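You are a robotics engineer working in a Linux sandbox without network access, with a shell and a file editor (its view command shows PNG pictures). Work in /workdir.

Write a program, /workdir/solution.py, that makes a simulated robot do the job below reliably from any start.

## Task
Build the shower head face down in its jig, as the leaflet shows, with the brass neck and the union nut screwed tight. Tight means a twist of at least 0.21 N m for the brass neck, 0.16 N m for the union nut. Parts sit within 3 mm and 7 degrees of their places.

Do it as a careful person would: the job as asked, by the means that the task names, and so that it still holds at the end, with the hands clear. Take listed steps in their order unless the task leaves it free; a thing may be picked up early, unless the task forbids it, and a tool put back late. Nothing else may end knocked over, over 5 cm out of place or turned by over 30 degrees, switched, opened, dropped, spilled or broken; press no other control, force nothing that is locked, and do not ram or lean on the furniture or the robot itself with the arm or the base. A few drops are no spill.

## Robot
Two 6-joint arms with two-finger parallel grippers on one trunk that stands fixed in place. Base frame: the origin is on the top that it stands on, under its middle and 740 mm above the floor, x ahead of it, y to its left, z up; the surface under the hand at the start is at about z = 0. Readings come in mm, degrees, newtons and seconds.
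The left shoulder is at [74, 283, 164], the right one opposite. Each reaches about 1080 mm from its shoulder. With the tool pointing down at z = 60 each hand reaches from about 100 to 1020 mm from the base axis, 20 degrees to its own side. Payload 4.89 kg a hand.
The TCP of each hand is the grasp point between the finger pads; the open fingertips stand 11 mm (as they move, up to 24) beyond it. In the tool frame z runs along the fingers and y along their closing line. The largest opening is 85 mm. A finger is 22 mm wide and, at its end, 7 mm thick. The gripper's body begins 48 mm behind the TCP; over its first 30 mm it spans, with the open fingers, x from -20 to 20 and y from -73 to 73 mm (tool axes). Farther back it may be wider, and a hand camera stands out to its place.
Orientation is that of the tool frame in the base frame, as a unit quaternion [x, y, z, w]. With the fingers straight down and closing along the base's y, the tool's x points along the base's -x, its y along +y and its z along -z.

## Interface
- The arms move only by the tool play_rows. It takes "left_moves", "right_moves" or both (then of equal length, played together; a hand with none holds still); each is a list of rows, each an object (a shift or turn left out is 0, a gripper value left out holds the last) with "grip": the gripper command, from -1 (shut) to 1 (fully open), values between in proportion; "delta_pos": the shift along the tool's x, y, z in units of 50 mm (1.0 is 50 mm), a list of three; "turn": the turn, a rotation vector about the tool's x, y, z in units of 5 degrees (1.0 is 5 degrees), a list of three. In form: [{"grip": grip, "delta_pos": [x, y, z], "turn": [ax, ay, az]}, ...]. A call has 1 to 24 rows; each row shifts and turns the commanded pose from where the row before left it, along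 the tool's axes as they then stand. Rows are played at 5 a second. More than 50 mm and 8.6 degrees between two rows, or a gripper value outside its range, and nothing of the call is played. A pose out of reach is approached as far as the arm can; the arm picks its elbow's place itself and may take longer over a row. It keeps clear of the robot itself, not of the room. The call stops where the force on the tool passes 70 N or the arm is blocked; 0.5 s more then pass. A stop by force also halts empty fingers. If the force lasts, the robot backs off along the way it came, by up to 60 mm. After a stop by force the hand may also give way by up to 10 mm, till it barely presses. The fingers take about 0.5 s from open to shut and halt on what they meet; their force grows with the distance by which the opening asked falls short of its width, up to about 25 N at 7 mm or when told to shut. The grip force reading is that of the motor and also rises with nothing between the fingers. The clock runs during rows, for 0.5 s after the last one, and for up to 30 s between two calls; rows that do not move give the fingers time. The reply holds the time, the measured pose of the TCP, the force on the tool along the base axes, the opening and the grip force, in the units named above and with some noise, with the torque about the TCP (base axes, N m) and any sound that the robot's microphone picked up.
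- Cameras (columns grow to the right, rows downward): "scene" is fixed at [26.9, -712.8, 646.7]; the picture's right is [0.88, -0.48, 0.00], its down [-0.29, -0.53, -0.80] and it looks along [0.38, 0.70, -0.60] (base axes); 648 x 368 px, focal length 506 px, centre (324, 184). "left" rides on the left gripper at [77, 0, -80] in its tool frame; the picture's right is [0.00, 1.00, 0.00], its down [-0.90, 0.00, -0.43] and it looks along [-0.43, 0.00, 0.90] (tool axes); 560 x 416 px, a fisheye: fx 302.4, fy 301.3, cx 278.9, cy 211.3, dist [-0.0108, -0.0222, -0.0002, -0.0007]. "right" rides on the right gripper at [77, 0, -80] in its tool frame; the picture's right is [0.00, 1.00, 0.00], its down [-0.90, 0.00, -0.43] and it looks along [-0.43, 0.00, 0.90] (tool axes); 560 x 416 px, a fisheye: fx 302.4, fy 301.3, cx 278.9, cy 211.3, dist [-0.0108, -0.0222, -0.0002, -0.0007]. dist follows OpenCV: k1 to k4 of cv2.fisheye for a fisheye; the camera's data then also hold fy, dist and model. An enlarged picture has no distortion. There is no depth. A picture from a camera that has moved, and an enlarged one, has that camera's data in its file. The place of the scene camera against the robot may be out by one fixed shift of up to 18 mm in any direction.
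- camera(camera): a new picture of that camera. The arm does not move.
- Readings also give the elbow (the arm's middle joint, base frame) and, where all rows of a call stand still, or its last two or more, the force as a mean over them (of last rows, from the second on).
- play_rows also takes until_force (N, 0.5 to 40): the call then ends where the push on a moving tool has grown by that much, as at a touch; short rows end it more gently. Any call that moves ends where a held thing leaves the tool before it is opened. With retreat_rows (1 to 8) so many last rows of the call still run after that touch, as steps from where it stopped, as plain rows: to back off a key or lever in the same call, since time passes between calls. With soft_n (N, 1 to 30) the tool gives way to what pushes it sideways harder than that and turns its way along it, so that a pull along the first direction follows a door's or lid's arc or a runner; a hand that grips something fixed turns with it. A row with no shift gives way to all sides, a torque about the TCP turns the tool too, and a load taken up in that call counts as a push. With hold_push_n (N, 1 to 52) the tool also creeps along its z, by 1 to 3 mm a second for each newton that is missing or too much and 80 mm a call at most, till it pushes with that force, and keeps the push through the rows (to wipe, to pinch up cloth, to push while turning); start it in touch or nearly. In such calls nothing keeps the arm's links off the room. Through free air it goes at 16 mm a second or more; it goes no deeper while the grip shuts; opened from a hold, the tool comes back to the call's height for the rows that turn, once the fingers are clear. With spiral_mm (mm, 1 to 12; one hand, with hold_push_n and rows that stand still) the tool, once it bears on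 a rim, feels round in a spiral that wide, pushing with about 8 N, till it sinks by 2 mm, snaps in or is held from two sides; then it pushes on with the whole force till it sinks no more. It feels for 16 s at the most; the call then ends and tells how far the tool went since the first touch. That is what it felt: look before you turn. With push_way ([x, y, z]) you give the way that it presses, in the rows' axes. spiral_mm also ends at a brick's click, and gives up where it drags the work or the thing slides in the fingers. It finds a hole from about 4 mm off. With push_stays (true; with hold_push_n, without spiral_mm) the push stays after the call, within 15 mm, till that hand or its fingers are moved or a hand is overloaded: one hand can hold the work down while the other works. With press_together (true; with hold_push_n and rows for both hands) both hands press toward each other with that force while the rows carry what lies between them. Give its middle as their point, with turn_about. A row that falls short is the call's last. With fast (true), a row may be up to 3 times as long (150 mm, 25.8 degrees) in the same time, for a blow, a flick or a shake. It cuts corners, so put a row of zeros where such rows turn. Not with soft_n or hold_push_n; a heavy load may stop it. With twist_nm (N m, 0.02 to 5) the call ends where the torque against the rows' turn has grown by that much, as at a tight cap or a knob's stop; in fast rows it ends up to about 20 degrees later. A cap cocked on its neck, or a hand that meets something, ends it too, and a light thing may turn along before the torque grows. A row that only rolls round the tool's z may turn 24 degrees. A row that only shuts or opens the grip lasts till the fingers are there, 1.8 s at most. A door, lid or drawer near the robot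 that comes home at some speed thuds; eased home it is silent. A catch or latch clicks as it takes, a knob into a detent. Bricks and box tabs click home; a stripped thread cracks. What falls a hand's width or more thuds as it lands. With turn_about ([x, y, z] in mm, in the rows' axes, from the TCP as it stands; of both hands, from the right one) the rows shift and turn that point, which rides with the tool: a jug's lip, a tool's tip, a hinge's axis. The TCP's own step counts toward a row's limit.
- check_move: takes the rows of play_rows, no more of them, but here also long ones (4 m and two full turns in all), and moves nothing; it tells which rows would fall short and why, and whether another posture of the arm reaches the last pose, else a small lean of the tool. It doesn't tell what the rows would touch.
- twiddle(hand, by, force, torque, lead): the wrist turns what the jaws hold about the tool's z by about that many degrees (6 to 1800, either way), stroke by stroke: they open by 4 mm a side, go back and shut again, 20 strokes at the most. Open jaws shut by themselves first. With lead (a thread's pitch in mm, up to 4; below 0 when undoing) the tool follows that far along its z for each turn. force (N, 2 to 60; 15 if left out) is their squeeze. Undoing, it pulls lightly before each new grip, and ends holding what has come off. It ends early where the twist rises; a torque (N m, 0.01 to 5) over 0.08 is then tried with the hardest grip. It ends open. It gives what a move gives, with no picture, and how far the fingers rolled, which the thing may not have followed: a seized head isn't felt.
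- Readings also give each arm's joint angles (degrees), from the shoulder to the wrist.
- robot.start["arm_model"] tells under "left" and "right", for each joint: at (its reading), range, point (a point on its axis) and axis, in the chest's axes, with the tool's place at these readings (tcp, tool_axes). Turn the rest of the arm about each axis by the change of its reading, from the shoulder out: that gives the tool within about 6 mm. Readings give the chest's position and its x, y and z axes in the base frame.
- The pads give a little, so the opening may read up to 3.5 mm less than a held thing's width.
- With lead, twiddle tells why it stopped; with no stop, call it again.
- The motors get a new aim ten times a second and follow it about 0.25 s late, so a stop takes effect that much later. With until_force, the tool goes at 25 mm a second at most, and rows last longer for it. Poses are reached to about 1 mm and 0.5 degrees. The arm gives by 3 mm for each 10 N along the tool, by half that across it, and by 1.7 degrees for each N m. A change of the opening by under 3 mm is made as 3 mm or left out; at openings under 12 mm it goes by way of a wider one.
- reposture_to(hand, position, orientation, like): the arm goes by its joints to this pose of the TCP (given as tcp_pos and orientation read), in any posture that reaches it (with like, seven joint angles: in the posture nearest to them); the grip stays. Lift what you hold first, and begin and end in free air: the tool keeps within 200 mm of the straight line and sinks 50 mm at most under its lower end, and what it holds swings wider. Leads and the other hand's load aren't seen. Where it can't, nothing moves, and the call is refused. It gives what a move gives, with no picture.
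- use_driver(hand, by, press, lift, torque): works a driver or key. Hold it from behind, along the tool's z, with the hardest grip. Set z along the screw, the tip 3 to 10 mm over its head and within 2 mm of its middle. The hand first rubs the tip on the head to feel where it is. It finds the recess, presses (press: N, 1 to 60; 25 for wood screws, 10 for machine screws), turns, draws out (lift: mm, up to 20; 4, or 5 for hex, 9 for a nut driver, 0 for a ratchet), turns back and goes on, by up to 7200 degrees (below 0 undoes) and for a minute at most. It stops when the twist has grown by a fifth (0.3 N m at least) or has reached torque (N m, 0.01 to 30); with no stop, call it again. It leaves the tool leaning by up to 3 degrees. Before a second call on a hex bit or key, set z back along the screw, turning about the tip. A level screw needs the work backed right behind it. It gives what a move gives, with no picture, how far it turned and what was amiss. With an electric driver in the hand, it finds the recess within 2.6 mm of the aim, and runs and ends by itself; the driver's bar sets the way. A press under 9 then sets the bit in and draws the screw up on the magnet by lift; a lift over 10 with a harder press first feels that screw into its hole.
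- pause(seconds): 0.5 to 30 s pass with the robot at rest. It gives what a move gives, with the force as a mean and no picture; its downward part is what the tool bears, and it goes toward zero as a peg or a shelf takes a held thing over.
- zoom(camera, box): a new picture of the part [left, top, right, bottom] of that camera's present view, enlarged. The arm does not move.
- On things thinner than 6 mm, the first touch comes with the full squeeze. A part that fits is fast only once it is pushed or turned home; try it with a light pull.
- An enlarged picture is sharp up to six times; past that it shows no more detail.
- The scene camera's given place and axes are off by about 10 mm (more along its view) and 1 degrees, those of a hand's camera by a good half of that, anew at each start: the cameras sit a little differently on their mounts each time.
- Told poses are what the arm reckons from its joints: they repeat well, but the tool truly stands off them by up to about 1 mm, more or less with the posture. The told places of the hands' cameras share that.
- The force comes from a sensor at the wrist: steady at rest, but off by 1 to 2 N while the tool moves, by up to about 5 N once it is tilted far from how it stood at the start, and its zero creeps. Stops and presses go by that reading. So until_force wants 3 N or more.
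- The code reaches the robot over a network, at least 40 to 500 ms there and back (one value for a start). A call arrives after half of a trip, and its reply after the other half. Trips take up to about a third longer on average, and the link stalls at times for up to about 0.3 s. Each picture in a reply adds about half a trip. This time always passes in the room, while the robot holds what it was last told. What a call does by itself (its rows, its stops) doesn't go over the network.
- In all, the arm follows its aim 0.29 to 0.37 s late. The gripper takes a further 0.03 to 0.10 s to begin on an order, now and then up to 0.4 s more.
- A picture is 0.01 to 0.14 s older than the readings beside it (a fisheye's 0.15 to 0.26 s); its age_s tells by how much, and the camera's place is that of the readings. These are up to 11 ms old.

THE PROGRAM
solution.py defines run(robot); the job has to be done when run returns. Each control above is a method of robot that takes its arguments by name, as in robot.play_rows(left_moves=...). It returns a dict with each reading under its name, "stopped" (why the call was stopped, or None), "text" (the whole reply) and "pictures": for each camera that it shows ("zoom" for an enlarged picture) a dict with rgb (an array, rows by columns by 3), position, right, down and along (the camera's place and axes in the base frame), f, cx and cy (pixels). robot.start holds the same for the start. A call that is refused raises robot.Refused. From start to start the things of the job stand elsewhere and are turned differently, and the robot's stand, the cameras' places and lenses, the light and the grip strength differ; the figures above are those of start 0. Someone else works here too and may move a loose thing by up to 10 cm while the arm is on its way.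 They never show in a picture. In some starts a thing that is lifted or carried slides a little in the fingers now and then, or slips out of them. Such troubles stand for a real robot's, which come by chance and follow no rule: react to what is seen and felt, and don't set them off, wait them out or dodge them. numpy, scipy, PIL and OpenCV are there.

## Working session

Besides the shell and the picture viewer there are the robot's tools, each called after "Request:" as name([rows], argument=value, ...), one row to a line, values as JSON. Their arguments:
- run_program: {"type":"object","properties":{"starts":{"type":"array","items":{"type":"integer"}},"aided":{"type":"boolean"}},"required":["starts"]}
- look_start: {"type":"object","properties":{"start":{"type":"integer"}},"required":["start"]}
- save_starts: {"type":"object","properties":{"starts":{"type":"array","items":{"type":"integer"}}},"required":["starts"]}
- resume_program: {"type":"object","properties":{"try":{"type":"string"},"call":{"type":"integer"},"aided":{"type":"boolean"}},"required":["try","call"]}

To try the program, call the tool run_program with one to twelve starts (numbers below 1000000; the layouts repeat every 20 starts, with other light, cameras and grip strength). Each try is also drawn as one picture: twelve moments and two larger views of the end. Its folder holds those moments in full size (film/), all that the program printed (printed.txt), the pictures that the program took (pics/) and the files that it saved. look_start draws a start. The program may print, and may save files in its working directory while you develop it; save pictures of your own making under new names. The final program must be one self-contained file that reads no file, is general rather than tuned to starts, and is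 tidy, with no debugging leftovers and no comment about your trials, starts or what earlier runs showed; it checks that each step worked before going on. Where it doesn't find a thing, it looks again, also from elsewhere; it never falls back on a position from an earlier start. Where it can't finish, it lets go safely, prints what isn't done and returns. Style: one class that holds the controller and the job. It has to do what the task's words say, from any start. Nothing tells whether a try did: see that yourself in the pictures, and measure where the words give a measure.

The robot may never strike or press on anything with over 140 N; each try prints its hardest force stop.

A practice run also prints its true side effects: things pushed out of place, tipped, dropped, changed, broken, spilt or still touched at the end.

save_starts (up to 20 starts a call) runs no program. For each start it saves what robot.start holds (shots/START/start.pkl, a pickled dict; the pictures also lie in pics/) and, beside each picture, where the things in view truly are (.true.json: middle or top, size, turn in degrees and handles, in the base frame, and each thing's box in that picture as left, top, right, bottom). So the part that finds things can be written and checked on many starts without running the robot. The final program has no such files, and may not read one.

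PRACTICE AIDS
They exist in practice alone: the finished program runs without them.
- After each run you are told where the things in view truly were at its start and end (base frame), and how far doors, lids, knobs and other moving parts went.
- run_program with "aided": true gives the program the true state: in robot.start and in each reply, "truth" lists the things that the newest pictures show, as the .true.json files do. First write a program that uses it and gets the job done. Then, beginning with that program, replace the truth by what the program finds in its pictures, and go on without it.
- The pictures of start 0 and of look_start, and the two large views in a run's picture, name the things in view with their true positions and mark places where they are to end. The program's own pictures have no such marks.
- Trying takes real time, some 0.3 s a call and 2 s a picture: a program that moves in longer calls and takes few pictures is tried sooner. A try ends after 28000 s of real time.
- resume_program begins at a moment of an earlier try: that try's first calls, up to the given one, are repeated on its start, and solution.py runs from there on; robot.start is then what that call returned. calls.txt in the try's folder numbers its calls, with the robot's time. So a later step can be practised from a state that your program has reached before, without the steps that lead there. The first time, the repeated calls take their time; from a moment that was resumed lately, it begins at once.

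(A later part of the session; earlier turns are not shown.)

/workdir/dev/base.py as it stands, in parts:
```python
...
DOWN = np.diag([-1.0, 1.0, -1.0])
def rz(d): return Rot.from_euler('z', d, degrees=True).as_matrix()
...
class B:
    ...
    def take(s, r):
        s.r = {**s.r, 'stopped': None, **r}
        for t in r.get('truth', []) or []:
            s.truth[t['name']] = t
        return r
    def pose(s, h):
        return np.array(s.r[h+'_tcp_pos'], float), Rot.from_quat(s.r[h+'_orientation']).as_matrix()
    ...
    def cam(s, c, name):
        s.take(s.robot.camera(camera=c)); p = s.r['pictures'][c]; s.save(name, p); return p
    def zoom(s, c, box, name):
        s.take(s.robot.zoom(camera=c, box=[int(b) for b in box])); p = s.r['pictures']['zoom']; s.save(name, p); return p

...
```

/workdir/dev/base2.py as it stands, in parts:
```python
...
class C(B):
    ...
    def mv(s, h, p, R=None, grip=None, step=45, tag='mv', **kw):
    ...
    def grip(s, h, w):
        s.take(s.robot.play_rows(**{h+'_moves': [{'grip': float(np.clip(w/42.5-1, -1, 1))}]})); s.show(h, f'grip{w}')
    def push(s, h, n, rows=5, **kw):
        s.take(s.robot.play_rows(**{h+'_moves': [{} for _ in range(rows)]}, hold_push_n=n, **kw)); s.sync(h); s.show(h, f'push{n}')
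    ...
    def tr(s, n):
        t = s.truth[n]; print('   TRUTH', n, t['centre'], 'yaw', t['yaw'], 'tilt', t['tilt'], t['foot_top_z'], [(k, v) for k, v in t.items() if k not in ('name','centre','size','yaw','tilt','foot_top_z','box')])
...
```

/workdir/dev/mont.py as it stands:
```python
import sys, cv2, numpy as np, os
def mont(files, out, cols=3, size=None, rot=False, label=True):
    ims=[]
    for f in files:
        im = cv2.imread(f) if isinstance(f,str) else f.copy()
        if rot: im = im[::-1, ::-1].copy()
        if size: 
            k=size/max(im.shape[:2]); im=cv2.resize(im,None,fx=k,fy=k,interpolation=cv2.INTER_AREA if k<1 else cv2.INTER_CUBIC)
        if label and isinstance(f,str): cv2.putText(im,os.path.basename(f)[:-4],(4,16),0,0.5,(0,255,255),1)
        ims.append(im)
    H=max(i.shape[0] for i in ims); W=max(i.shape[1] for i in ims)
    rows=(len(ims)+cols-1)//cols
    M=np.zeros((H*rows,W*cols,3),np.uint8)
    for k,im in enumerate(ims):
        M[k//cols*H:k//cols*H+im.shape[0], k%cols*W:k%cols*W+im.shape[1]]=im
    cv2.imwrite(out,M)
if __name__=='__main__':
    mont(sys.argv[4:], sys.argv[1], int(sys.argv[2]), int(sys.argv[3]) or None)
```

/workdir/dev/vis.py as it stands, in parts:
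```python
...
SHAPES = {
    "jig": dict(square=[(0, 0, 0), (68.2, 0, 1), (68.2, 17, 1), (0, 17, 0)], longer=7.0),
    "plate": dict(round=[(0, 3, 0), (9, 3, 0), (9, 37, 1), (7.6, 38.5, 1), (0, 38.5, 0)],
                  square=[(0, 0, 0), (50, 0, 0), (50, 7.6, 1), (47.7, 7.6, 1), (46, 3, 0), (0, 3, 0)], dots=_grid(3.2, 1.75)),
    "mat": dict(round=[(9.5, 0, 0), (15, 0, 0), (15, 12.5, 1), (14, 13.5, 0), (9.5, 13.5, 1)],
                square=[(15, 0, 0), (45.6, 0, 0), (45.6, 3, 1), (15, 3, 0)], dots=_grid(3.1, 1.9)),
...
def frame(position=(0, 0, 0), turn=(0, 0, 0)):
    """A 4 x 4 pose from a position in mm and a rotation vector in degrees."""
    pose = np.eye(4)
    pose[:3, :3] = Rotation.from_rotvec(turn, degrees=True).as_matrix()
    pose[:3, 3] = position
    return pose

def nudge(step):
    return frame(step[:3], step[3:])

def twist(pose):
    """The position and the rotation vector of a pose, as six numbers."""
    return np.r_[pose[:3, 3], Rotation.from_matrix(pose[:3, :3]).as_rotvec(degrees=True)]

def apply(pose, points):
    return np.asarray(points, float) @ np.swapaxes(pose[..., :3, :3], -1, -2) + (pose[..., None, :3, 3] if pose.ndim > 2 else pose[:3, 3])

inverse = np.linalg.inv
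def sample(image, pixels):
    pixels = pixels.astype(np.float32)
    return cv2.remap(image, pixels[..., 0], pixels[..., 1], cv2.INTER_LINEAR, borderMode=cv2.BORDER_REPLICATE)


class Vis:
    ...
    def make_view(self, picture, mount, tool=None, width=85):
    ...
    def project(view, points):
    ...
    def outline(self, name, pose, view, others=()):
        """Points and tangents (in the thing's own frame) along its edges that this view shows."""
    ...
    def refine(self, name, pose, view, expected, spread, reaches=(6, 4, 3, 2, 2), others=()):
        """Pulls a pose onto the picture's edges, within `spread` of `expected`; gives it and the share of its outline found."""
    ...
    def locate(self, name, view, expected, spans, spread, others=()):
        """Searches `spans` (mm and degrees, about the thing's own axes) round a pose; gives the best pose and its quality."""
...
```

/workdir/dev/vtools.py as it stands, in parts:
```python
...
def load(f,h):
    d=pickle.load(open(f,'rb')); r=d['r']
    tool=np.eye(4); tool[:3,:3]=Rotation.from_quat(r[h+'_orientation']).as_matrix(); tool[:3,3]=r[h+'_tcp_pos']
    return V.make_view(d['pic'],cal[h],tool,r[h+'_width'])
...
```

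```bash
cd /workdir && sed -i "s/^cal=.*/cal={'right':nudge(np.array([-1.8,-1.25,7.7,0.29,0.04,0.1])),'left':nudge(np.array([1.25,-3.15,-7.0,0.22,0.13,-0.03]))}/" dev/vtools.py && cat > dev/base3.py <<'E'
CAL={'right':nudge(np.array([-1.8,-1.25,7.7,0.29,0.04,0.1])),'left':nudge(np.array([1.25,-3.15,-7.0,0.22,0.13,-0.03]))}
FULL=dict(plate='spray plate',mat='nozzle mat',cover='chrome cover',neck='brass neck',limiter='flow limiter',ball='swivel ball',nut='union nut',strainer='inlet strainer')
np.set_printoptions(suppress=True, precision=2, linewidth=200)
FLIP=frame(turn=(0,180,0))
class D(C):
    V=Vis(); k=0
    def tool(s,h):
        T=np.eye(4); T[:3,3],T[:3,:3]=s.pose(h); return T
    def look(s,h,n,guess,spans,spread,others=()):
        pic=s.take(s.robot.camera(camera=h))['pictures'][h]
        v=s.V.make_view(pic,CAL[h])
        prof=[c for k in('round','square') for c in SHAPES[n].get(k,[])]
        r=max(c[0] for c in prof)+4+max(spans[:2])+7*(n=='jig'); top=max(c[1] for c in prof)
        P=apply(guess,[(a*r,b*r,z) for a in(-1,1) for b in(-1,1) for z in(0,top)])
        px=s.V.project({**v,'pose':v['pose']},P); lo,hi=px.min(0),px.max(0); c=(lo+hi)/2; w=max((hi-lo).max()/2,36)
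        box=[max(0,c[0]-w),max(0,c[1]-w),min(560,c[0]+w),min(416,c[1]+w)]
        s.k+=1
        z=s.zoom(h,box,f'{s.k:03d}_{n}')
        v=s.V.make_view(z,CAL[h],s.tool(h),s.r[h+'_width'])
        p,q=s.V.locate(n,v,guess,spans,spread,others)
        im=z['rgb'][...,::-1].copy()
        P,T=s.V.outline(n,p,v,others)
        for a in s.V.project(v,apply(p,P)): cv2.circle(im,tuple(np.int32(a*16)),14,(0,0,255),-1,cv2.LINE_AA,4)
        cv2.imwrite(f'{s.k:03d}_{n}.png',im)
        print(f'   look {s.k} {n}',twist(p),'q %.2f'%q)
        return p,q
    def to(s,h,T,**kw): s.mv(h,T[:3,3],T[:3,:3],**kw)
    def inhand(s,h,n,held):
        sq='square' in SHAPES[n]
        p,q=s.look(h,n,s.tool(h)@held,[3,0,4,0,4*sq,4*sq],[10,1,10,1,8,10 if sq else .01])
        held=inverse(s.tool(h))@p; print('      held',twist(FLIP@held)); return held,q
    def pick(s,h,n,z,w,yaw):
        sq='square' in SHAPES[n]
        for k in range(4):
            s.cam(h,'x'); t=s.truth[FULL[n]]; c=t['centre']
            if sq: yaw=yaw+(t['yaw']-yaw+45)%90-45
            R=rz(yaw)@DOWN
            s.mv(h,list(s.cmd[h][0][:2])+[150]); s.mv(h,[c[0],c[1],150],R,grip=(w+24)/42.5-1)
            s.mv(h,[c[0],c[1],z+50],R)
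            s.cam(h,'x'); c=s.truth[FULL[n]]['centre']
            p,q=s.look(h,n,frame((c[0],c[1],0),(0,0,yaw)),[2,2,0,0,0,2*sq],[10,10,.5,.2,.2,5 if sq else .01])
            if q<.4: continue
            s.to(h,p@frame((0,0,z))@FLIP); s.grip(h,0)
            held=inverse(s.tool(h))@p
            s.mv(h,s.cmd[h][0]+[0,0,25])
            if s.r[h+'_width']<3: s.grip(h,w+24); continue
            got,q=s.inhand(h,n,held); s.tr(FULL[n])
            if q>.4 and abs(got[2,3]-held[2,3])<3: return got
            s.mv(h,s.cmd[h][0]-[0,0,30],step=4,until_force=4,tag='back'); s.grip(h,w+24)
    def over(s,h,n,held,z,yaw,below):
        J=frame((330.2,-.6,0))
        s.mv(h,list(s.cmd[h][0][:2])+[z+held[2,3]+25])
        s.to(h,J@frame((0,0,z+25),(0,0,yaw))@inverse(held))
        s.to(h,J@frame((0,0,z+6),(0,0,yaw))@inverse(held))
        held,q=s.inhand(h,n,held)
        J,q=s.look(h,'jig',J,[2,2,0,0,0,0],[5,5,1,.2,.2,1],[(n,s.tool(h)@held)])
        if below:
            P,q=s.look(h,below[0],J@frame((0,0,below[1])),[2,2,2,0,0,0],[3,3,3,.3,.3,.01],[(n,s.tool(h)@held)])
        s.to(h,J@frame((0,0,z+3),(0,0,yaw))@inverse(held))
        print('      part at',twist(s.tool(h)@held))
        return held
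    def down(s,h,n,held,mm,force):
        s.mv(h,s.cmd[h][0]-[0,0,mm],step=2,until_force=4,tag='touch'); print('      part at',twist(s.tool(h)@held))
        if force: s.push(h,force); print('      part at',twist(s.tool(h)@held))
        s.inhand(h,n,held); s.tr(FULL[n])
    def leave(s,h,n,held,w):
        p=s.tool(h)@held; sq='square' in SHAPES[n]
        s.grip(h,w+16); s.mv(h,s.cmd[h][0]+[0,0,45])
        s.look(h,n,p,[2,2,4,0,0,2*sq],[5,5,10,3,3,5 if sq else .01]); s.tr(FULL[n])
    def park(s,h):
        s.mv(h,list(s.cmd[h][0][:2])+[200]); s.mv(h,[400,320 if h=='left' else -320,200],DOWN)
E
cat > dev/e8.py <<'E'
def run(robot):
    b = D(robot)
    b.mv('right', [450, -300, 300], DOWN); b.mv('left', [400, 346, 250], DOWN)
    for h,n,z,w,yaw,enter,depth,below in [('left','plate',36,18,15,17,10,None),('right','mat',28,30,9,50.5,42,None),('left','cover',31,48,-16,50.5,38,None)]:
        held=b.pick(h,n,z,w,yaw)
        held=b.over(h,n,held,enter,0,below)
        b.down(h,n,held,depth,8); b.leave(h,n,held,w); b.park(h)
    h,n='right','neck'
    held=b.pick(h,n,26,32,0)
    held=b.over(h,n,held,50.5,0,None)
    b.down(h,n,held,12,5)
E
cat dev/vis.py dev/base.py dev/base2.py dev/base3.py dev/e8.py > solution.py
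```

```text
(no output)
```

Request:
run_program(starts=[0], aided=true)

```text
start 0: the program crashed; ended at 72 s after 88 calls; force stops 0; side effects: none; picture: runs/011_start0/film.png
truly, at the start (base frame, mm): spray plate middle [184.0, 130.0, 19.0], turned 105.0 degrees; nozzle mat middle [396.0, -161.0, 7.0], turned 99.0 degrees; chrome cover middle [460.0, 299.0, 11.0], turned 74.0 degrees; flow limiter middle [311.0, -238.0, 9.0], turned 122.0 degrees; swivel ball middle [469.0, -3.0, 17.0], turned 51.0 degrees; inlet strainer middle [281.0, -194.0, 10.0], turned -147.0 degrees; brass neck middle [344.0, -298.0, 12.0], turned 4.0 degrees; union nut middle [149.0, 12.0, 13.0], turned 142.0 degrees; shower head leaflet middle [607.0, -26.0, 133.0], turned -91.0 degrees
truly, at the end (base frame, mm): spray plate middle [330.0, 0.0, 31.0], turned 90.0 degrees; nozzle mat middle [398.0, -164.0, 7.0], turned 99.0 degrees; chrome cover middle [460.0, 299.0, 11.0], turned 74.0 degrees; flow limiter middle [311.0, -238.0, 9.0], turned 122.0 degrees; swivel ball middle [469.0, -3.0, 17.0], turned 51.0 degrees; inlet strainer middle [281.0, -194.0, 10.0], turned -147.0 degrees; brass neck middle [344.0, -298.0, 12.0], turned 4.0 degrees; union nut middle [149.0, 12.0, 13.0], turned 142.0 degrees; shower head leaflet middle [607.0, -26.0, 133.0], turned -91.0 degrees
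.  0.1 8.9] F[0.0, 0.4, -1.1] M[-0.05, -0.01, -0.03] w27.5 g24.4 j6 9.9  
   look 12 mat [ 400.49 -163.18   19.     -0.03   -2.98    8.63] q 0.41
      held [  4.61  -0.7  -33.89  -0.27  -3.08  -0.32]
   TRUTH nozzle mat [397.0, -163.0, 32.0] yaw 99.0 tilt 0 [25.0, 39.0] []
back       t59.8 p[ 396.2 -163.    27.9] rot[0.1 0.1 8.9] F[0.6, 0.5, 0.4] M[-0.06, 0.03, 0.01] w27.9 g24.9 j6 9.9  8 (right hand): the force on the tool changed by as much as was asked; the commanded pose now lies on the row's lin 
grip54     t60.8 p[ 396.2 -163.    27.8] rot[0.  0.1 8.9] F[0.0, 0.2, -0.3] M[-0.01, -0.01, 0.0] w54.1 g0.0 j6 9.9  
mv         t62.2 p[ 395.3 -162.6  150.9] rot[-0.3 -0.1  9.1] F[0.1, 0.0, -0.4] M[0.01, 0.0, -0.03] w54.1 g0.1 j6 10.2  
mv         t63.1 p[ 396.8 -162.3  149.7] rot[-0.3  0.   9.1] F[0.0, 0.0, -0.3] M[0.01, -0.01, -0.02] w54.1 g0.0 j6 10.2  
mv         t64.1 p[ 396.7 -163.    77.1] rot[0.1 0.  9.1] F[0.2, 0.2, 0.3] M[-0.02, 0.02, -0.01] w54.1 g0.1 j6 9.9  
   look 13 mat [ 396.86 -163.86    0.17   -0.03    0.06    8.88] q 0.86
mv         t65.6 p[ 396.6 -164.1   27.9] rot[ 0.1 -0.1  9.1] F[-0.3, -0.2, -0.1] M[0.03, -0.04, -0.02] w54.1 g0.1 j6 9.8  
grip0      t67.2 p[ 396.5 -164.    28.3] rot[ 0.1 -0.1  9.1] F[-0.1, 0.1, -0.1] M[-0.02, -0.02, -0.01] w27.9 g25.2 j6 9.8  
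mv         t68.1 p[ 397.  -164.    53.1] rot[ 0.1 -0.1  9.1] F[-0.3, 0.2, -1.1] M[-0.03, -0.03, -0.02] w27.9 g25.1 j6 9.7  
   look 14 mat [ 400.75 -163.99   19.1     0.12   -2.82    8.72] q 0.42
      held [  3.64  -0.64 -34.01  -0.21  -2.69  -0.34]
   TRUTH nozzle mat [397.0, -164.0, 32.0] yaw 99.0 tilt 0 [25.0, 39.0] []
back       t70.9 p[ 397.2 -163.7   28.3] rot[ 0.1 -0.1  9.1] F[0.7, 0.1, 0.3] M[0.01, 0.02, 0.04] w27.9 g25.0 j6 9.7  8 (right hand): the force on the tool changed by as much as was asked; the commanded pose now lies on the row's lin 
grip54     t72.0 p[ 397.2 -163.7   28.2] rot[ 0.1 -0.1  9.1] F[0.2, 0.2, -0.2] M[-0.03, 0.03, 0.0] w54.1 g0.1 j6 9.7  
Traceback (most recent call last):
  File "solution.py", line 410, in run
    held=b.over(h,n,held,enter,0,below)
  File "solution.py", line 385, in over
    s.mv(h,list(s.cmd[h][0][:2])+[z+held[2,3]+25])
                                    ~~~~^^^^^
TypeError: 'NoneType' object is not subscriptable
```

```bash
cd /workdir && cut -c1-170 runs/011_start0/printed.txt | head -62; python3 dev/mont.py tmp/m.png 4 480 runs/011_start0/00[1-8]_*.png
```

```text
mv         t1.4 p[ 449.5 -299.7  299.6] rot[ 0.3 -0.1  0. ] F[0.2, 0.5, 0.2] M[-0.06, 0.04, -0.02] w85.3 g0.0 j6 -2.2  
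mv         t3.5 p[399.6 345.9 249.3] rot[ 0.  -0.1  0. ] F[0.5, -0.3, -0.1] M[0.04, 0.09, 0.02] w85.3 g0.1 j6 -10.4  
mv         t5.0 p[400.  345.8 150. ] rot[ 0.1  0.2 -0.1] F[-0.4, 0.0, -0.1] M[0.01, -0.06, 0.01] w85.3 g0.0 j6 -10.4  
mv         t7.0 p[184.  129.2 150.3] rot[-0.1 -0.2 14.9] F[0.2, 0.3, -0.1] M[-0.05, 0.02, 0.0] w42.2 g0.1 j6 56.8  
mv         t8.2 p[183.8 129.2  86.9] rot[-0.2  0.1 15.2] F[0.4, -0.3, 0.2] M[0.04, 0.06, 0.02] w42.2 g0.1 j6 56.9  
   look 1 plate [184.33 130.58  -0.02   0.1    0.09  15.47] q 0.83
mv         t9.7 p[185.2 129.8  36.5] rot[-0.1  0.2 15.4] F[0.0, -0.3, 0.3] M[0.05, -0.02, -0.01] w42.2 g0.1 j6 56.8  
grip0      t10.9 p[184.5 130.3  36.3] rot[-0.1  0.1 15.4] F[0.3, -0.4, 0.1] M[0.06, 0.03, 0.01] w18.0 g24.4 j6 56.9  
mv         t11.8 p[184.5 130.4  61.2] rot[-0.1  0.1 15.4] F[-0.1, -0.7, -1.1] M[0.11, -0.02, -0.01] w18.0 g24.9 j6 56.8  
   look 2 plate [184.32 129.71  24.95   0.11   0.07  15.5 ] q 0.84
      held [ -0.28  -0.55 -36.25   0.22  -0.08   0.1 ]
   TRUTH spray plate [184.0, 130.0, 44.0] yaw 105.0 tilt 0 [25.0, 63.0] []
mv         t13.0 p[184.7 130.2  78.5] rot[-0.1  0.2 15.4] F[0.7, -0.8, -1.5] M[0.12, 0.1, 0.0] w18.0 g24.6 j6 56.8  
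mv         t14.7 p[331.3   0.1  78.4] rot[-0.1 -0.1  0. ] F[0.4, 0.3, -1.1] M[-0.05, 0.05, 0.02] w18.0 g24.7 j6 41.6  
mv         t15.5 p[331.3   0.1  59.2] rot[-0.2 -0.1  0. ] F[0.4, 0.0, -0.9] M[0.01, 0.07, 0.01] w18.0 g24.4 j6 41.6  
   look 3 plate [331.51  -0.35  22.96  -0.06  -0.24  -0.01] q 0.79
      held [  0.14  -0.3  -36.24   0.17  -0.13  -0.01]
   look 4 jig [330.43   0.04   0.18   0.     0.03   0.09] q 0.98
mv         t17.1 p[331.1   0.3  56.5] rot[-0.2 -0.1  0. ] F[-0.1, -0.4, -1.2] M[0.07, -0.02, 0.02] w18.0 g24.7 j6 41.6  
      part at [331.31  -0.15  20.26  -0.06  -0.24  -0.01]
touch      t18.6 p[331.4   0.   52.1] rot[-0.2 -0.1  0. ] F[-0.4, -0.2, -0.8] M[0.04, -0.06, 0.02] w18.0 g25.0 j6 41.6  5 (left hand): the force on the tool changed by as
      part at [331.61  -0.45  15.86  -0.06  -0.24  -0.01]
push8      t20.2 p[330.4  -0.4  50.6] rot[-0.1 -0.2  0. ] F[-3.2, -1.5, 8.0] M[0.13, -0.02, -0.04] w18.0 g24.9 j6 41.7  
      part at [330.68  -0.78  14.36   0.06  -0.36  -0.01]
   look 5 plate [331.23  -0.59  14.33  -0.07  -2.64   0.12] q 0.82
      held [  0.68  -0.12 -36.27   0.04  -2.41   0.12]
   TRUTH spray plate [330.0, -1.0, 34.0] yaw 90.0 tilt 3 [12.0, 55.0] []
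grip34     t22.5 p[330.3  -0.3  50.5] rot[-0.2 -0.1  0. ] F[0.0, -0.2, 0.2] M[0.04, 0.0, 0.02] w34.0 g0.0 j6 41.6  
mv         t23.4 p[331.1   0.8  92.4] rot[-0.2 -0.1  0. ] F[-0.1, -0.3, -0.2] M[0.05, -0.02, 0.0] w34.0 g0.1 j6 41.5  
   look 6 plate [330.41  -0.37  11.45   0.15   0.19   0.12] q 0.79
   TRUTH spray plate [330.0, 0.0, 31.0] yaw 90.0 tilt 0 [12.0, 51.0] []
mv         t25.1 p[331.6   0.7 200.2] rot[-0.2 -0.1  0. ] F[0.4, 0.0, -0.2] M[-0.01, 0.05, 0.0] w34.0 g0.1 j6 41.5  
mv         t27.3 p[399.4 320.  199.7] rot[-0.5  0.3  0.3] F[-0.4, 0.2, 0.0] M[-0.01, -0.07, 0.01] w34.0 g0.1 j6 -5.6  
mv         t28.9 p[ 449.9 -299.6  150.2] rot[0.  0.2 0. ] F[0.0, 0.7, 0.4] M[-0.1, 0.0, -0.01] w85.3 g0.0 j6 -2.1  
mv         t30.6 p[ 395.6 -160.6  149.7] rot[0.  0.  8.8] F[0.3, -0.1, -0.3] M[0.02, 0.03, -0.01] w54.1 g0.1 j6 10.4  
mv         t31.6 p[ 395.6 -161.7   77.9] rot[0.  0.1 8.8] F[0.1, -0.2, 0.3] M[0.02, 0.0, -0.01] w54.1 g0.1 j6 10.2  
   look 7 mat [ 396.17 -161.53    0.02   -0.04    0.03    9.03] q 0.86
mv         t33.1 p[ 396.4 -161.4   27.7] rot[0.1 0.  8.8] F[-0.3, 0.2, 0.2] M[-0.02, -0.04, -0.01] w54.1 g0.0 j6 10.2  
grip0      t34.7 p[ 396.1 -161.7   28.1] rot[0.1 0.  8.8] F[-0.8, 0.1, 0.8] M[-0.02, -0.06, -0.02] w27.5 g24.5 j6 10.2  
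mv         t35.6 p[ 396.1 -161.8   52.5] rot[0.1 0.  8.8] F[0.2, 0.2, -1.1] M[-0.02, 0.04, -0.02] w27.5 g25.3 j6 10.1  
   look 8 mat [ 399.86 -161.79   19.02    0.08   -2.99    8.78] q 0.41
      held [  3.72  -0.63 -33.48  -0.27  -2.98  -0.05]
   TRUTH nozzle mat [396.0, -162.0, 32.0] yaw 99.0 tilt 0 [24.0, 39.0] []
back       t38.3 p[ 396.7 -161.8   27.8] rot[0.1 0.  8.8] F[-0.2, 0.1, 0.5] M[-0.01, 0.0, -0.02] w27.5 g24.7 j6 10.1  8 (right hand): the force on the tool changed by as 
grip54     t39.3 p[ 396.7 -161.8   27.7] rot[0.1 0.  8.8] F[0.0, 0.0, 0.3] M[0.0, 0.0, 0.0] w54.1 g0.0 j6 10.1  
mv         t40.7 p[ 395.9 -161.1  150.6] rot[ 0.1 -0.2  8.9] F[0.2, 0.4, -0.3] M[-0.05, 0.04, -0.02] w54.1 g0.1 j6 10.2  
mv         t41.5 p[ 396.9 -161.6  149.3] rot[-0.3  0.2  9.4] F[0.0, 0.0, -0.5] M[-0.01, -0.01, 0.0] w54.1 g0.1 j6 9.8  
mv         t42.5 p[ 396.7 -162.5   78. ] rot[-0.5  0.2  8.9] F[0.2, 0.2, -0.1] M[-0.03, 0.02, -0.02] w54.1 g0.1 j6 10.2  
   look 9 mat [ 396.61 -162.6     0.03   -0.06    0.05    8.97] q 0.86
mv         t44.0 p[ 397.4 -162.3   28.2] rot[0.1 0.1 8.9] F[0.2, 0.1, 0.6] M[-0.01, 0.03, -0.01] w54.1 g0.1 j6 10.0  
grip0      t45.2 p[ 397.2 -162.4   28.1] rot[0.  0.  8.9] F[-0.4, 0.0, 1.8] M[0.03, 0.11, 0.02] w27.5 g24.7 j6 10.0  
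mv         t46.1 p[ 396.8 -162.4   52.7] rot[0.1 0.1 8.9] F[0.1, -0.1, -0.8] M[0.01, 0.01, -0.01] w27.5 g25.0 j6 10.0  
   look 10 mat [ 395.2  -163.09   25.78   -0.81    0.66    8.86] q 0.40
      held [ -1.64  -0.49 -26.92  -0.88   0.62  -0.09]
   TRUTH nozzle mat [396.0, -163.0, 32.0] yaw 99.0 tilt 0 [25.0, 39.0] []
back       t48.8 p[ 396.9 -162.4   28.1] rot[0.  0.1 8.9] F[0.1, 0.5, 0.1] M[-0.09, 0.01, -0.02] w27.5 g25.4 j6 10.0  8 (right hand): the force on the tool changed by as 
grip54     t49.9 p[ 396.9 -162.4   28. ] rot[0.1 0.1 8.9] F[-0.1, 0.4, 0.1] M[-0.07, -0.02, -0.02] w54.1 g0.0 j6 10.0  
mv         t51.2 p[ 396.8 -162.5  149.9] rot[0.1 0.  8.9] F[0.2, 0.3, -0.5] M[-0.04, 0.04, -0.01] w54.1 g0.1 j6 10.0  
mv         t52.0 p[ 396.  -161.8  149.7] rot[0.  0.1 8.9] F[0.0, 0.1, -0.4] M[-0.01, 0.0, -0.03] w54.1 g0.0 j6 10.1  
mv         t53.1 p[ 395.6 -162.8   78.2] rot[0.  0.2 8.9] F[0.1, 0.2, -0.2] M[-0.02, 0.01, 0.0] w54.1 g0.0 j6 10.0  
   look 11 mat [ 396.35 -163.17    0.07   -0.05    0.03    8.99] q 0.86
mv         t54.5 p[ 395.7 -163.1   27.7] rot[0.  0.1 8.9] F[-0.1, -0.1, 0.2] M[0.04, 0.01, -0.01] w54.1 g0.0 j6 9.9  
```

View /workdir/tmp/m.png

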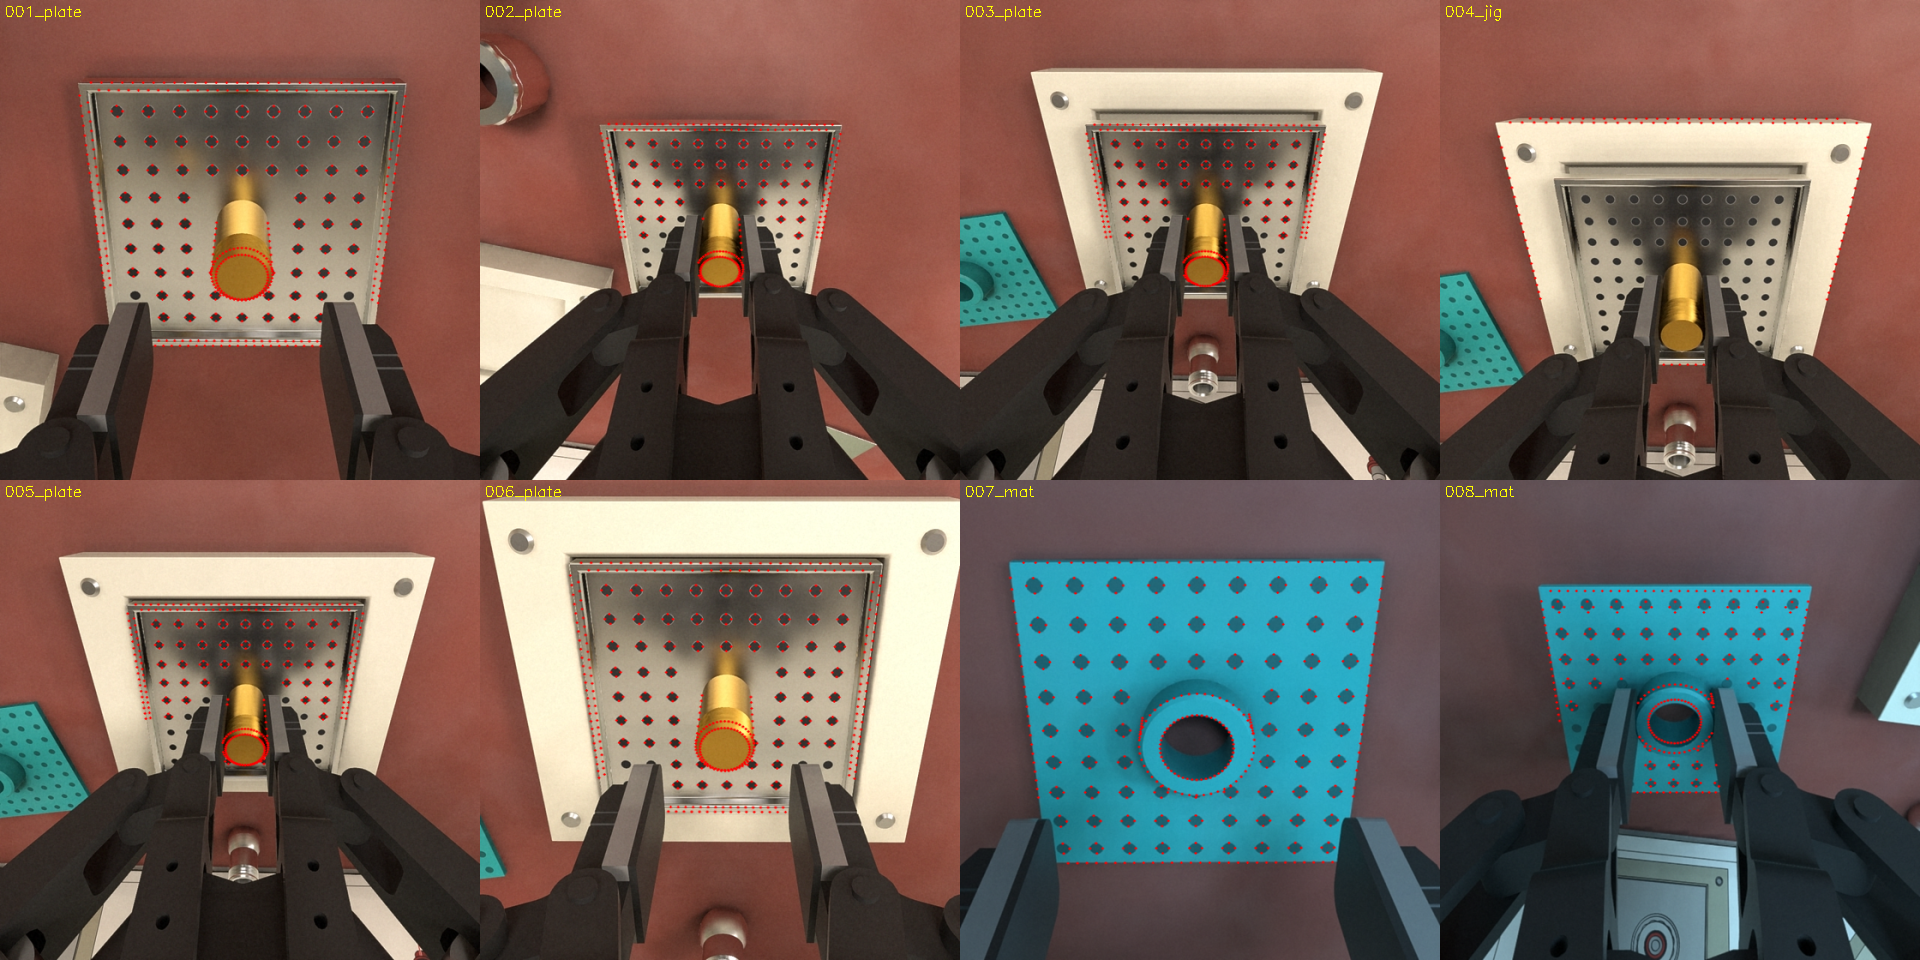

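```bash
cd /workdir && cat > dev/t7.py <<'E'
from vtools import *
FLIP=frame(turn=(0,180,0))
for f in sorted(glob.glob('runs/011_start0/0*.pkl')):
    h='left' if int(f.split('/')[-1][:3])<7 else 'right'
    v=load(f,h); print(f[-14:],twist(inverse(v['tool'])@v['told']))
d=pickle.load(open(f,'rb'))['pic']; print({k:v for k,v in d.items() if k!='rgb'})
for k in (8,10,12,14):
    v=load(f'runs/011_start0/{k:03d}_mat.pkl','right')
    e=v['tool']@FLIP@frame((0,0,-28))
    p,q=V.refine('mat',e,v,e,[10,1,10,1,8,10]); print(twist(inverse(e)@p),q)
    for s in ([3,0,4,0,4,4],[3,0,4,0,0,4],[3,0,0,0,0,4]):
        t=time.time(); p,q=V.locate('mat',v,e,s,[10,1,10,1,8,10]); print('  ',twist(inverse(e)@p),q,time.time()-t)
E
python3 dev/t7.py
```

```text
/001_plate.pkl [ 76.28  -0.8  -79.51 -20.07 -19.83  88.12]
/002_plate.pkl [ 76.59  -0.77 -79.53 -19.95 -19.95  88.29]
/003_plate.pkl [ 76.34  -0.62 -79.55 -20.03 -19.95  88.3 ]
t0/004_jig.pkl [ 76.34  -0.62 -79.65 -20.03 -19.94  88.29]
/005_plate.pkl [ 76.28  -0.16 -79.31 -19.95 -20.01  88.36]
/006_plate.pkl [ 76.24  -0.62 -79.35 -19.97 -19.92  88.32]
t0/007_mat.pkl [ 77.11  -0.88 -80.45 -20.13 -20.01  88.23]
t0/008_mat.pkl [ 76.84  -0.75 -80.51 -19.98 -19.97  88.18]
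t0/009_mat.pkl [ 76.87  -1.03 -80.54 -20.07 -19.9   88.33]
t0/010_mat.pkl [ 77.23  -0.75 -80.66 -19.95 -20.05  88.29]
t0/011_mat.pkl [ 77.06  -0.65 -80.19 -20.12 -20.06  88.28]
t0/012_mat.pkl [ 76.72  -0.79 -80.25 -20.01 -19.95  88.3 ]
t0/013_mat.pkl [ 76.82  -0.95 -80.61 -20.01 -20.03  88.38]
t0/014_mat.pkl [ 77.11  -0.59 -80.37 -19.93 -19.92  88.42]
{'position': array([ 320.8, -176.9,  133.3]), 'right': array([-0.16,  0.99,  0.  ]), 'down': array([0.89, 0.14, 0.43]), 'along': array([ 0.43,  0.07, -0.9 ]), 'f': 377.7, 'cx': 266.6, 'cy': 182.0, 'age_s': 0.212}
[-1.01 -0.26  1.27 -0.69  0.83  0.02] 0.3964810162603572
   [ 3.73 -0.62 -5.49 -0.21 -2.98 -0.02] 0.4114596708980229 0.2128603458404541
   [ 3.69 -0.59 -5.46 -0.1  -3.    0.06] 0.41118140102847583 0.13054943084716797
   [-0.96 -0.19  1.2  -0.63  0.78  0.04] 0.39390216089907 0.09186768531799316
[-1.65 -0.5   1.09 -0.79  0.63 -0.06] 0.4032158150101158
   [-1.64 -0.49  1.08 -0.86  0.62 -0.08] 0.4003038503106815 0.20345401763916016
   [-1.64 -0.49  1.08 -0.85  0.62 -0.08] 0.40037243141969897 0.13082265853881836
   [-1.64 -0.49  1.08 -0.89  0.61 -0.1 ] 0.4002643699082911 0.0959775447845459
[-0.15 -0.46  0.85 -0.68  0.73 -0.42] 0.37118392733406835
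   [ 4.51 -0.7  -5.82 -0.27 -3.1  -0.31] 0.4110563582476133 0.2175295352935791
   [ 0.13 -0.43  0.52 -0.38  0.6   0.12] 0.38195252752652287 0.1328287124633789
   [ 0.13 -0.44  0.52 -0.38  0.61  0.13] 0.3818241038367715 0.08716535568237305
[-0.98 -0.64  0.62 -0.23  1.08 -0.36] 0.3967296234316605
   [ 3.65 -0.65 -6.01 -0.2  -2.7  -0.36] 0.4250272535355622 0.21526050567626953
   [-0.92 -0.22  0.51 -0.35  0.98 -0.42] 0.4043680332276253 0.13625359535217285
   [-0.92 -0.22  0.51 -0.35  0.98 -0.42] 0.4043680332276253 0.09657597541809082
```

```bash
cd /workdir && cat > dev/t8.py <<'E'
from vtools import *
FLIP=frame(turn=(0,180,0))
v=load(f'runs/011_start0/010_mat.pkl','right')
e=v['tool']@FLIP@frame((0,-.5,-28))
g=np.arange(-60*7,60*7)/7; X,Y=np.meshgrid(g,g)
ims=[]
for z in (3,13.5):
    P=apply(e,np.dstack([-Y,-X,np.full_like(X,z)]))
    im=sample(v['rgb'],V.project(v,P)).astype(np.uint8)[...,::-1].copy()
    if z==3:
        cv2.rectangle(im,(int((60-45.6)*7),)*2,(int((60+45.6)*7),)*2,(0,0,255),1)
        for x,y,_,r in SHAPES['mat']['dots']: cv2.circle(im,((60+x)*7,(60+y)*7),13,(0,0,255),1)
    else:
        for r in (9.5,15): cv2.circle(im,(420,420),int(r*7),(0,0,255),1)
    ims.append(im)
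mont(ims,'tmp/m.png',2)
E
python3 dev/t8.py
```

```text
(no output)
```

View /workdir/tmp/m.png

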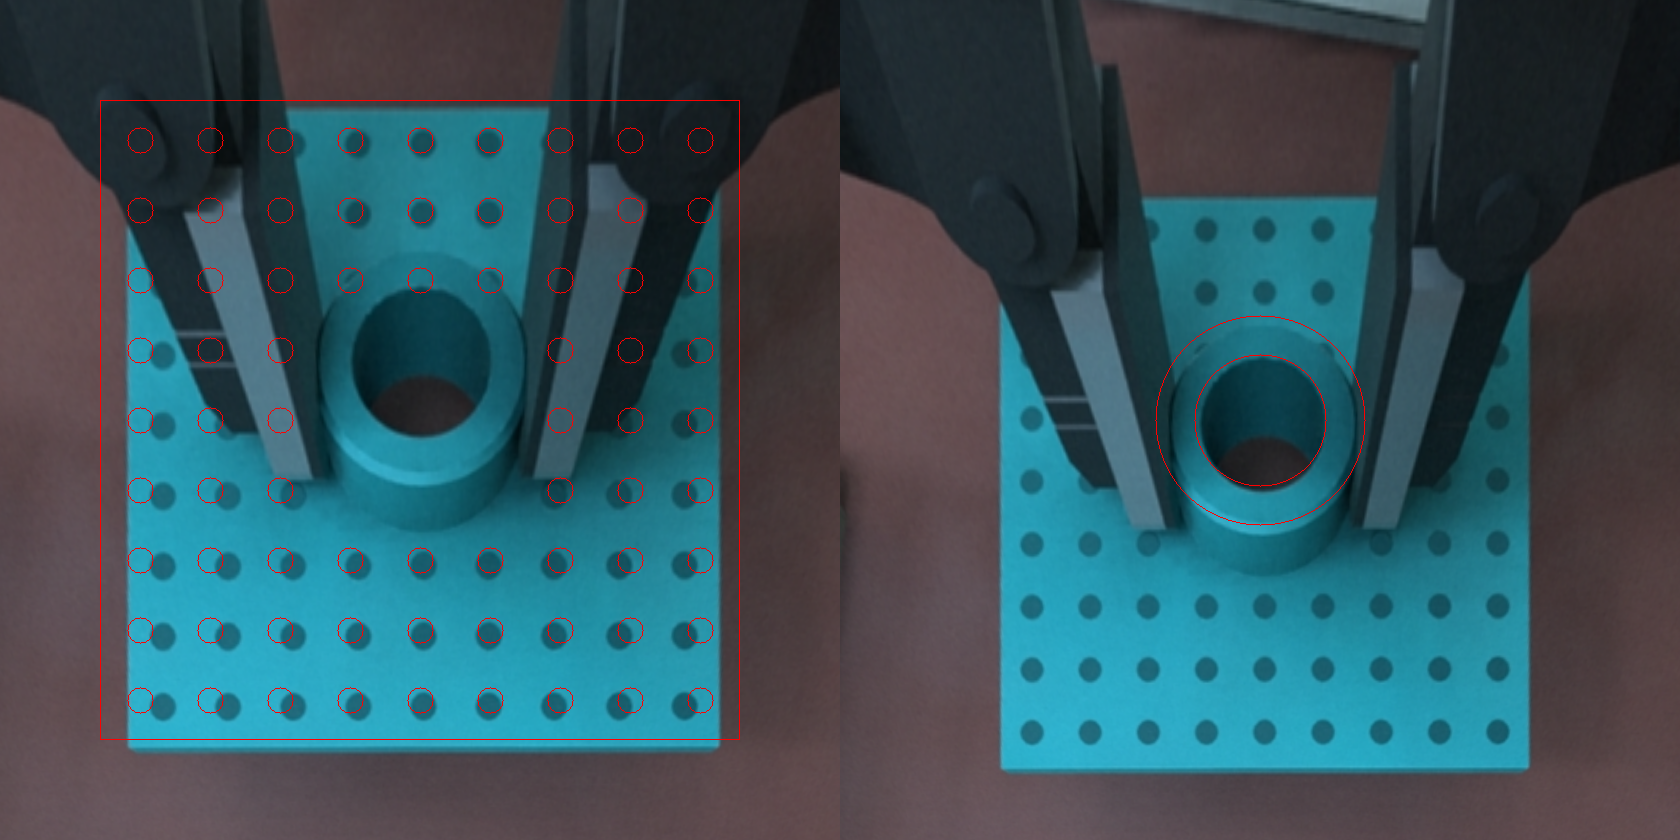

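```bash
cd /workdir
python3 - <<'E'
s=open('dev/base3.py').read()
s=s.replace('''        p,q=s.look(h,n,s.tool(h)@held,[3,0,4,0,4*sq,4*sq],[10,1,10,1,8,10 if sq else .01])
        held=inverse(s.tool(h))@p;''','''        T=s.tool(h)@np.diag([1,s.r[h+'_width']/30 if n=='mat' else 1,1,1])
        p,q=s.look(h,n,T@held,[3,0,4,0,4*sq,4*sq],[10,1,10,1,8,10 if sq else .01])
        held=inverse(T)@p;''')
s=s.replace('''        print(f'   look {s.k} {n}',twist(p)''','''        print(f'   look {s.k} {n}',p[:3,3],Rotation.from_matrix(p[:3,:3]).as_rotvec(degrees=True)''')
s=s.replace('''        s.to(h,J@frame((0,0,z+25),(0,0,yaw))@inverse(held))
        s.to(h,J@frame((0,0,z+6),(0,0,yaw))@inverse(held))''','''        s.to(h,J@frame((0,0,z+25),(0,0,yaw))@inverse(held))
        s.to(h,J@frame((0,0,z+12),(0,0,yaw))@inverse(held))''')
s=s.replace('''        s.to(h,J@frame((0,0,z+3),(0,0,yaw))@inverse(held))
        print('      part at',twist(s.tool(h)@held))
''','''        bias=np.zeros(6)
        for dz in (9,6,4,2.5,2,1.5):
            want=J@frame((0,0,z+dz),(0,0,yaw))
            T=want@nudge(bias)@inverse(held)
            rows=s.rows(*s.cmd[h],T[:3,3],T[:3,:3]); s.take(s.robot.play_rows(**{h+'_moves':rows})); s.cmd[h]=(T[:3,3],T[:3,:3])
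            err=twist(inverse(want)@s.tool(h)@held); print('      err',err)
            if dz<3 and np.hypot(*err[:2])<.35: break
            bias-=err*[.8,.8,0,0,0,.5]
''')
open('dev/base3.py','w').write(s)
E
cat dev/vis.py dev/base.py dev/base2.py dev/base3.py dev/e8.py > solution.py
```

```text
(no output)
```

Request:
run_program(starts=[0], aided=true)

```text
start 0: the program ran to its end; ended at 130 s after 159 calls; force stops 0; side effects: hk neck is still touched; picture: runs/012_start0/film.png
truly, at the start (base frame, mm): spray plate middle [184.0, 130.0, 19.0], turned 105.0 degrees; nozzle mat middle [396.0, -161.0, 7.0], turned 99.0 degrees; chrome cover middle [460.0, 299.0, 11.0], turned 74.0 degrees; flow limiter middle [311.0, -238.0, 9.0], turned 122.0 degrees; swivel ball middle [469.0, -3.0, 17.0], turned 51.0 degrees; inlet strainer middle [281.0, -194.0, 10.0], turned -147.0 degrees; brass neck middle [344.0, -298.0, 12.0], turned 4.0 degrees; union nut middle [149.0, 12.0, 13.0], turned 142.0 degrees; shower head leaflet middle [607.0, -26.0, 133.0], turned -91.0 degrees
truly, at the end (base frame, mm): spray plate middle [331.0, -1.0, 31.0], turned 90.0 degrees; chrome cover middle [331.0, 0.0, 31.0], turned 90.0 degrees; flow limiter middle [311.0, -238.0, 9.0], turned 122.0 degrees; swivel ball middle [469.0, -3.0, 17.0], turned 51.0 degrees; inlet strainer middle [281.0, -194.0, 10.0], turned -147.0 degrees; brass neck middle [331.0, -1.0, 58.0], turned 12.0 degrees; union nut middle [149.0, 12.0, 13.0], turned 142.0 degrees; shower head leaflet middle [607.0, -26.0, 133.0], turned -91.0 degrees
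0.03, -0.02, -0.01] w56.1 g0.1 j6 -2.4  
mv         t111.7 p[ 343.2 -298.3  150.3] rot[ 0.  -0.3 -0.2] F[-0.2, 0.4, -0.5] M[-0.05, -0.03, -0.03] w56.1 g0.0 j6 -2.4  
mv         t112.5 p[ 344.7 -312.1  149.9] rot[ 0.1 -0.2 -0.2] F[0.0, 0.2, -0.6] M[-0.03, 0.0, -0.02] w56.1 g0.2 j6 -5.3  
mv         t113.6 p[ 344.6 -312.    75.9] rot[0.  0.3 0. ] F[-0.6, 0.3, 0.1] M[-0.04, -0.08, -0.02] w56.1 g0.0 j6 -5.3  
   look 23 neck [ 344.   -312.57    0.85] [-0.01  0.02 -0.  ] q 0.84
mv         t115.0 p[ 344.6 -312.6   26.7] rot[0.  0.2 0. ] F[-0.2, 0.2, 0.4] M[-0.03, -0.03, -0.01] w56.1 g0.1 j6 -5.4  
grip0      t116.6 p[ 344.5 -312.6   26.7] rot[0.  0.2 0. ] F[-0.4, 0.2, 0.2] M[-0.05, -0.12, -0.01] w31.3 g24.7 j6 -5.4  
mv         t117.5 p[ 344.4 -312.6   51.9] rot[0.  0.2 0. ] F[-0.2, 0.3, -1.6] M[-0.04, -0.03, -0.02] w31.3 g24.5 j6 -5.4  
   look 24 neck [ 344.32 -313.23   24.79] [ 0.04 -0.42  0.  ] q 0.61
      held [  0.03  -0.63 -27.11   0.04  -0.64   0.  ]
   TRUTH brass neck [344.0, -313.0, 36.0] yaw 11.0 tilt 0 [25.0, 48.0] []
mv         t118.8 p[ 344.  -312.7  102.9] rot[ 0.   0.2 -0.1] F[-0.5, 0.7, -1.5] M[-0.09, -0.06, -0.02] w31.3 g25.0 j6 -5.4  
mv         t121.0 p[329.2   0.6 102.2] rot[-0.1  0.6  0. ] F[-0.3, 0.4, -1.5] M[-0.05, -0.06, -0.01] w31.3 g24.5 j6 41.7  
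mv         t121.8 p[329.3   0.5  89.8] rot[-0.1  0.6  0. ] F[-0.3, 0.4, -1.2] M[-0.04, -0.04, 0.0] w31.3 g24.1 j6 41.7  
   look 25 neck [328.51  -0.39  63.55] [-0.16  0.51  0.  ] q 0.86
      held [ -0.53  -0.84 -26.26  -0.05  -0.06   0.  ]
   look 26 jig [330.06  -1.11   0.19] [ 0.   -0.03  0.19] q 0.73
      err [-0.35  0.27 -0.54 -0.05 -0.03  0.27]
      err [-0.65  0.17 -0.04 -0.05 -0.03  0.27]
      err [ 0.53 -0.32 -0.45 -0.05 -0.03 -0.3 ]
      err [-0.66  0.18 -0.34 -0.05 -0.03 -0.19]
      err [ 0.24 -0.23 -0.05 -0.05 -0.03  0.39]
touch      t128.1 p[330.7  -0.4  73. ] rot[0.  0.  0.6] F[-0.4, 0.3, 0.4] M[-0.09, -0.03, 0.0] w31.3 g24.7 j6 41.1  5 (right hand): the force on the tool changed by as much as was asked; the commanded pose now lies on the row's lin 
      part at [330.18  -1.25  46.74  -0.04  -0.06   0.57]
push5      t129.8 p[330.7  -0.4  73. ] rot[0.  0.  0.6] F[-1.5, -0.6, 5.6] M[-0.12, -0.03, -0.01] w31.3 g24.6 j6 41.1  
      part at [330.18  -1.25  46.74  -0.04  -0.06   0.57]
   look 27 neck [330.19  -1.45  46.78] [-0.06  0.07  0.57] q 0.84
      held [ -0.53  -1.04 -26.22  -0.06   0.07   0.  ]
   TRUTH brass neck [331.0, -1.0, 58.0] yaw 12.0 tilt 0 [46.0, 69.0] []
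```

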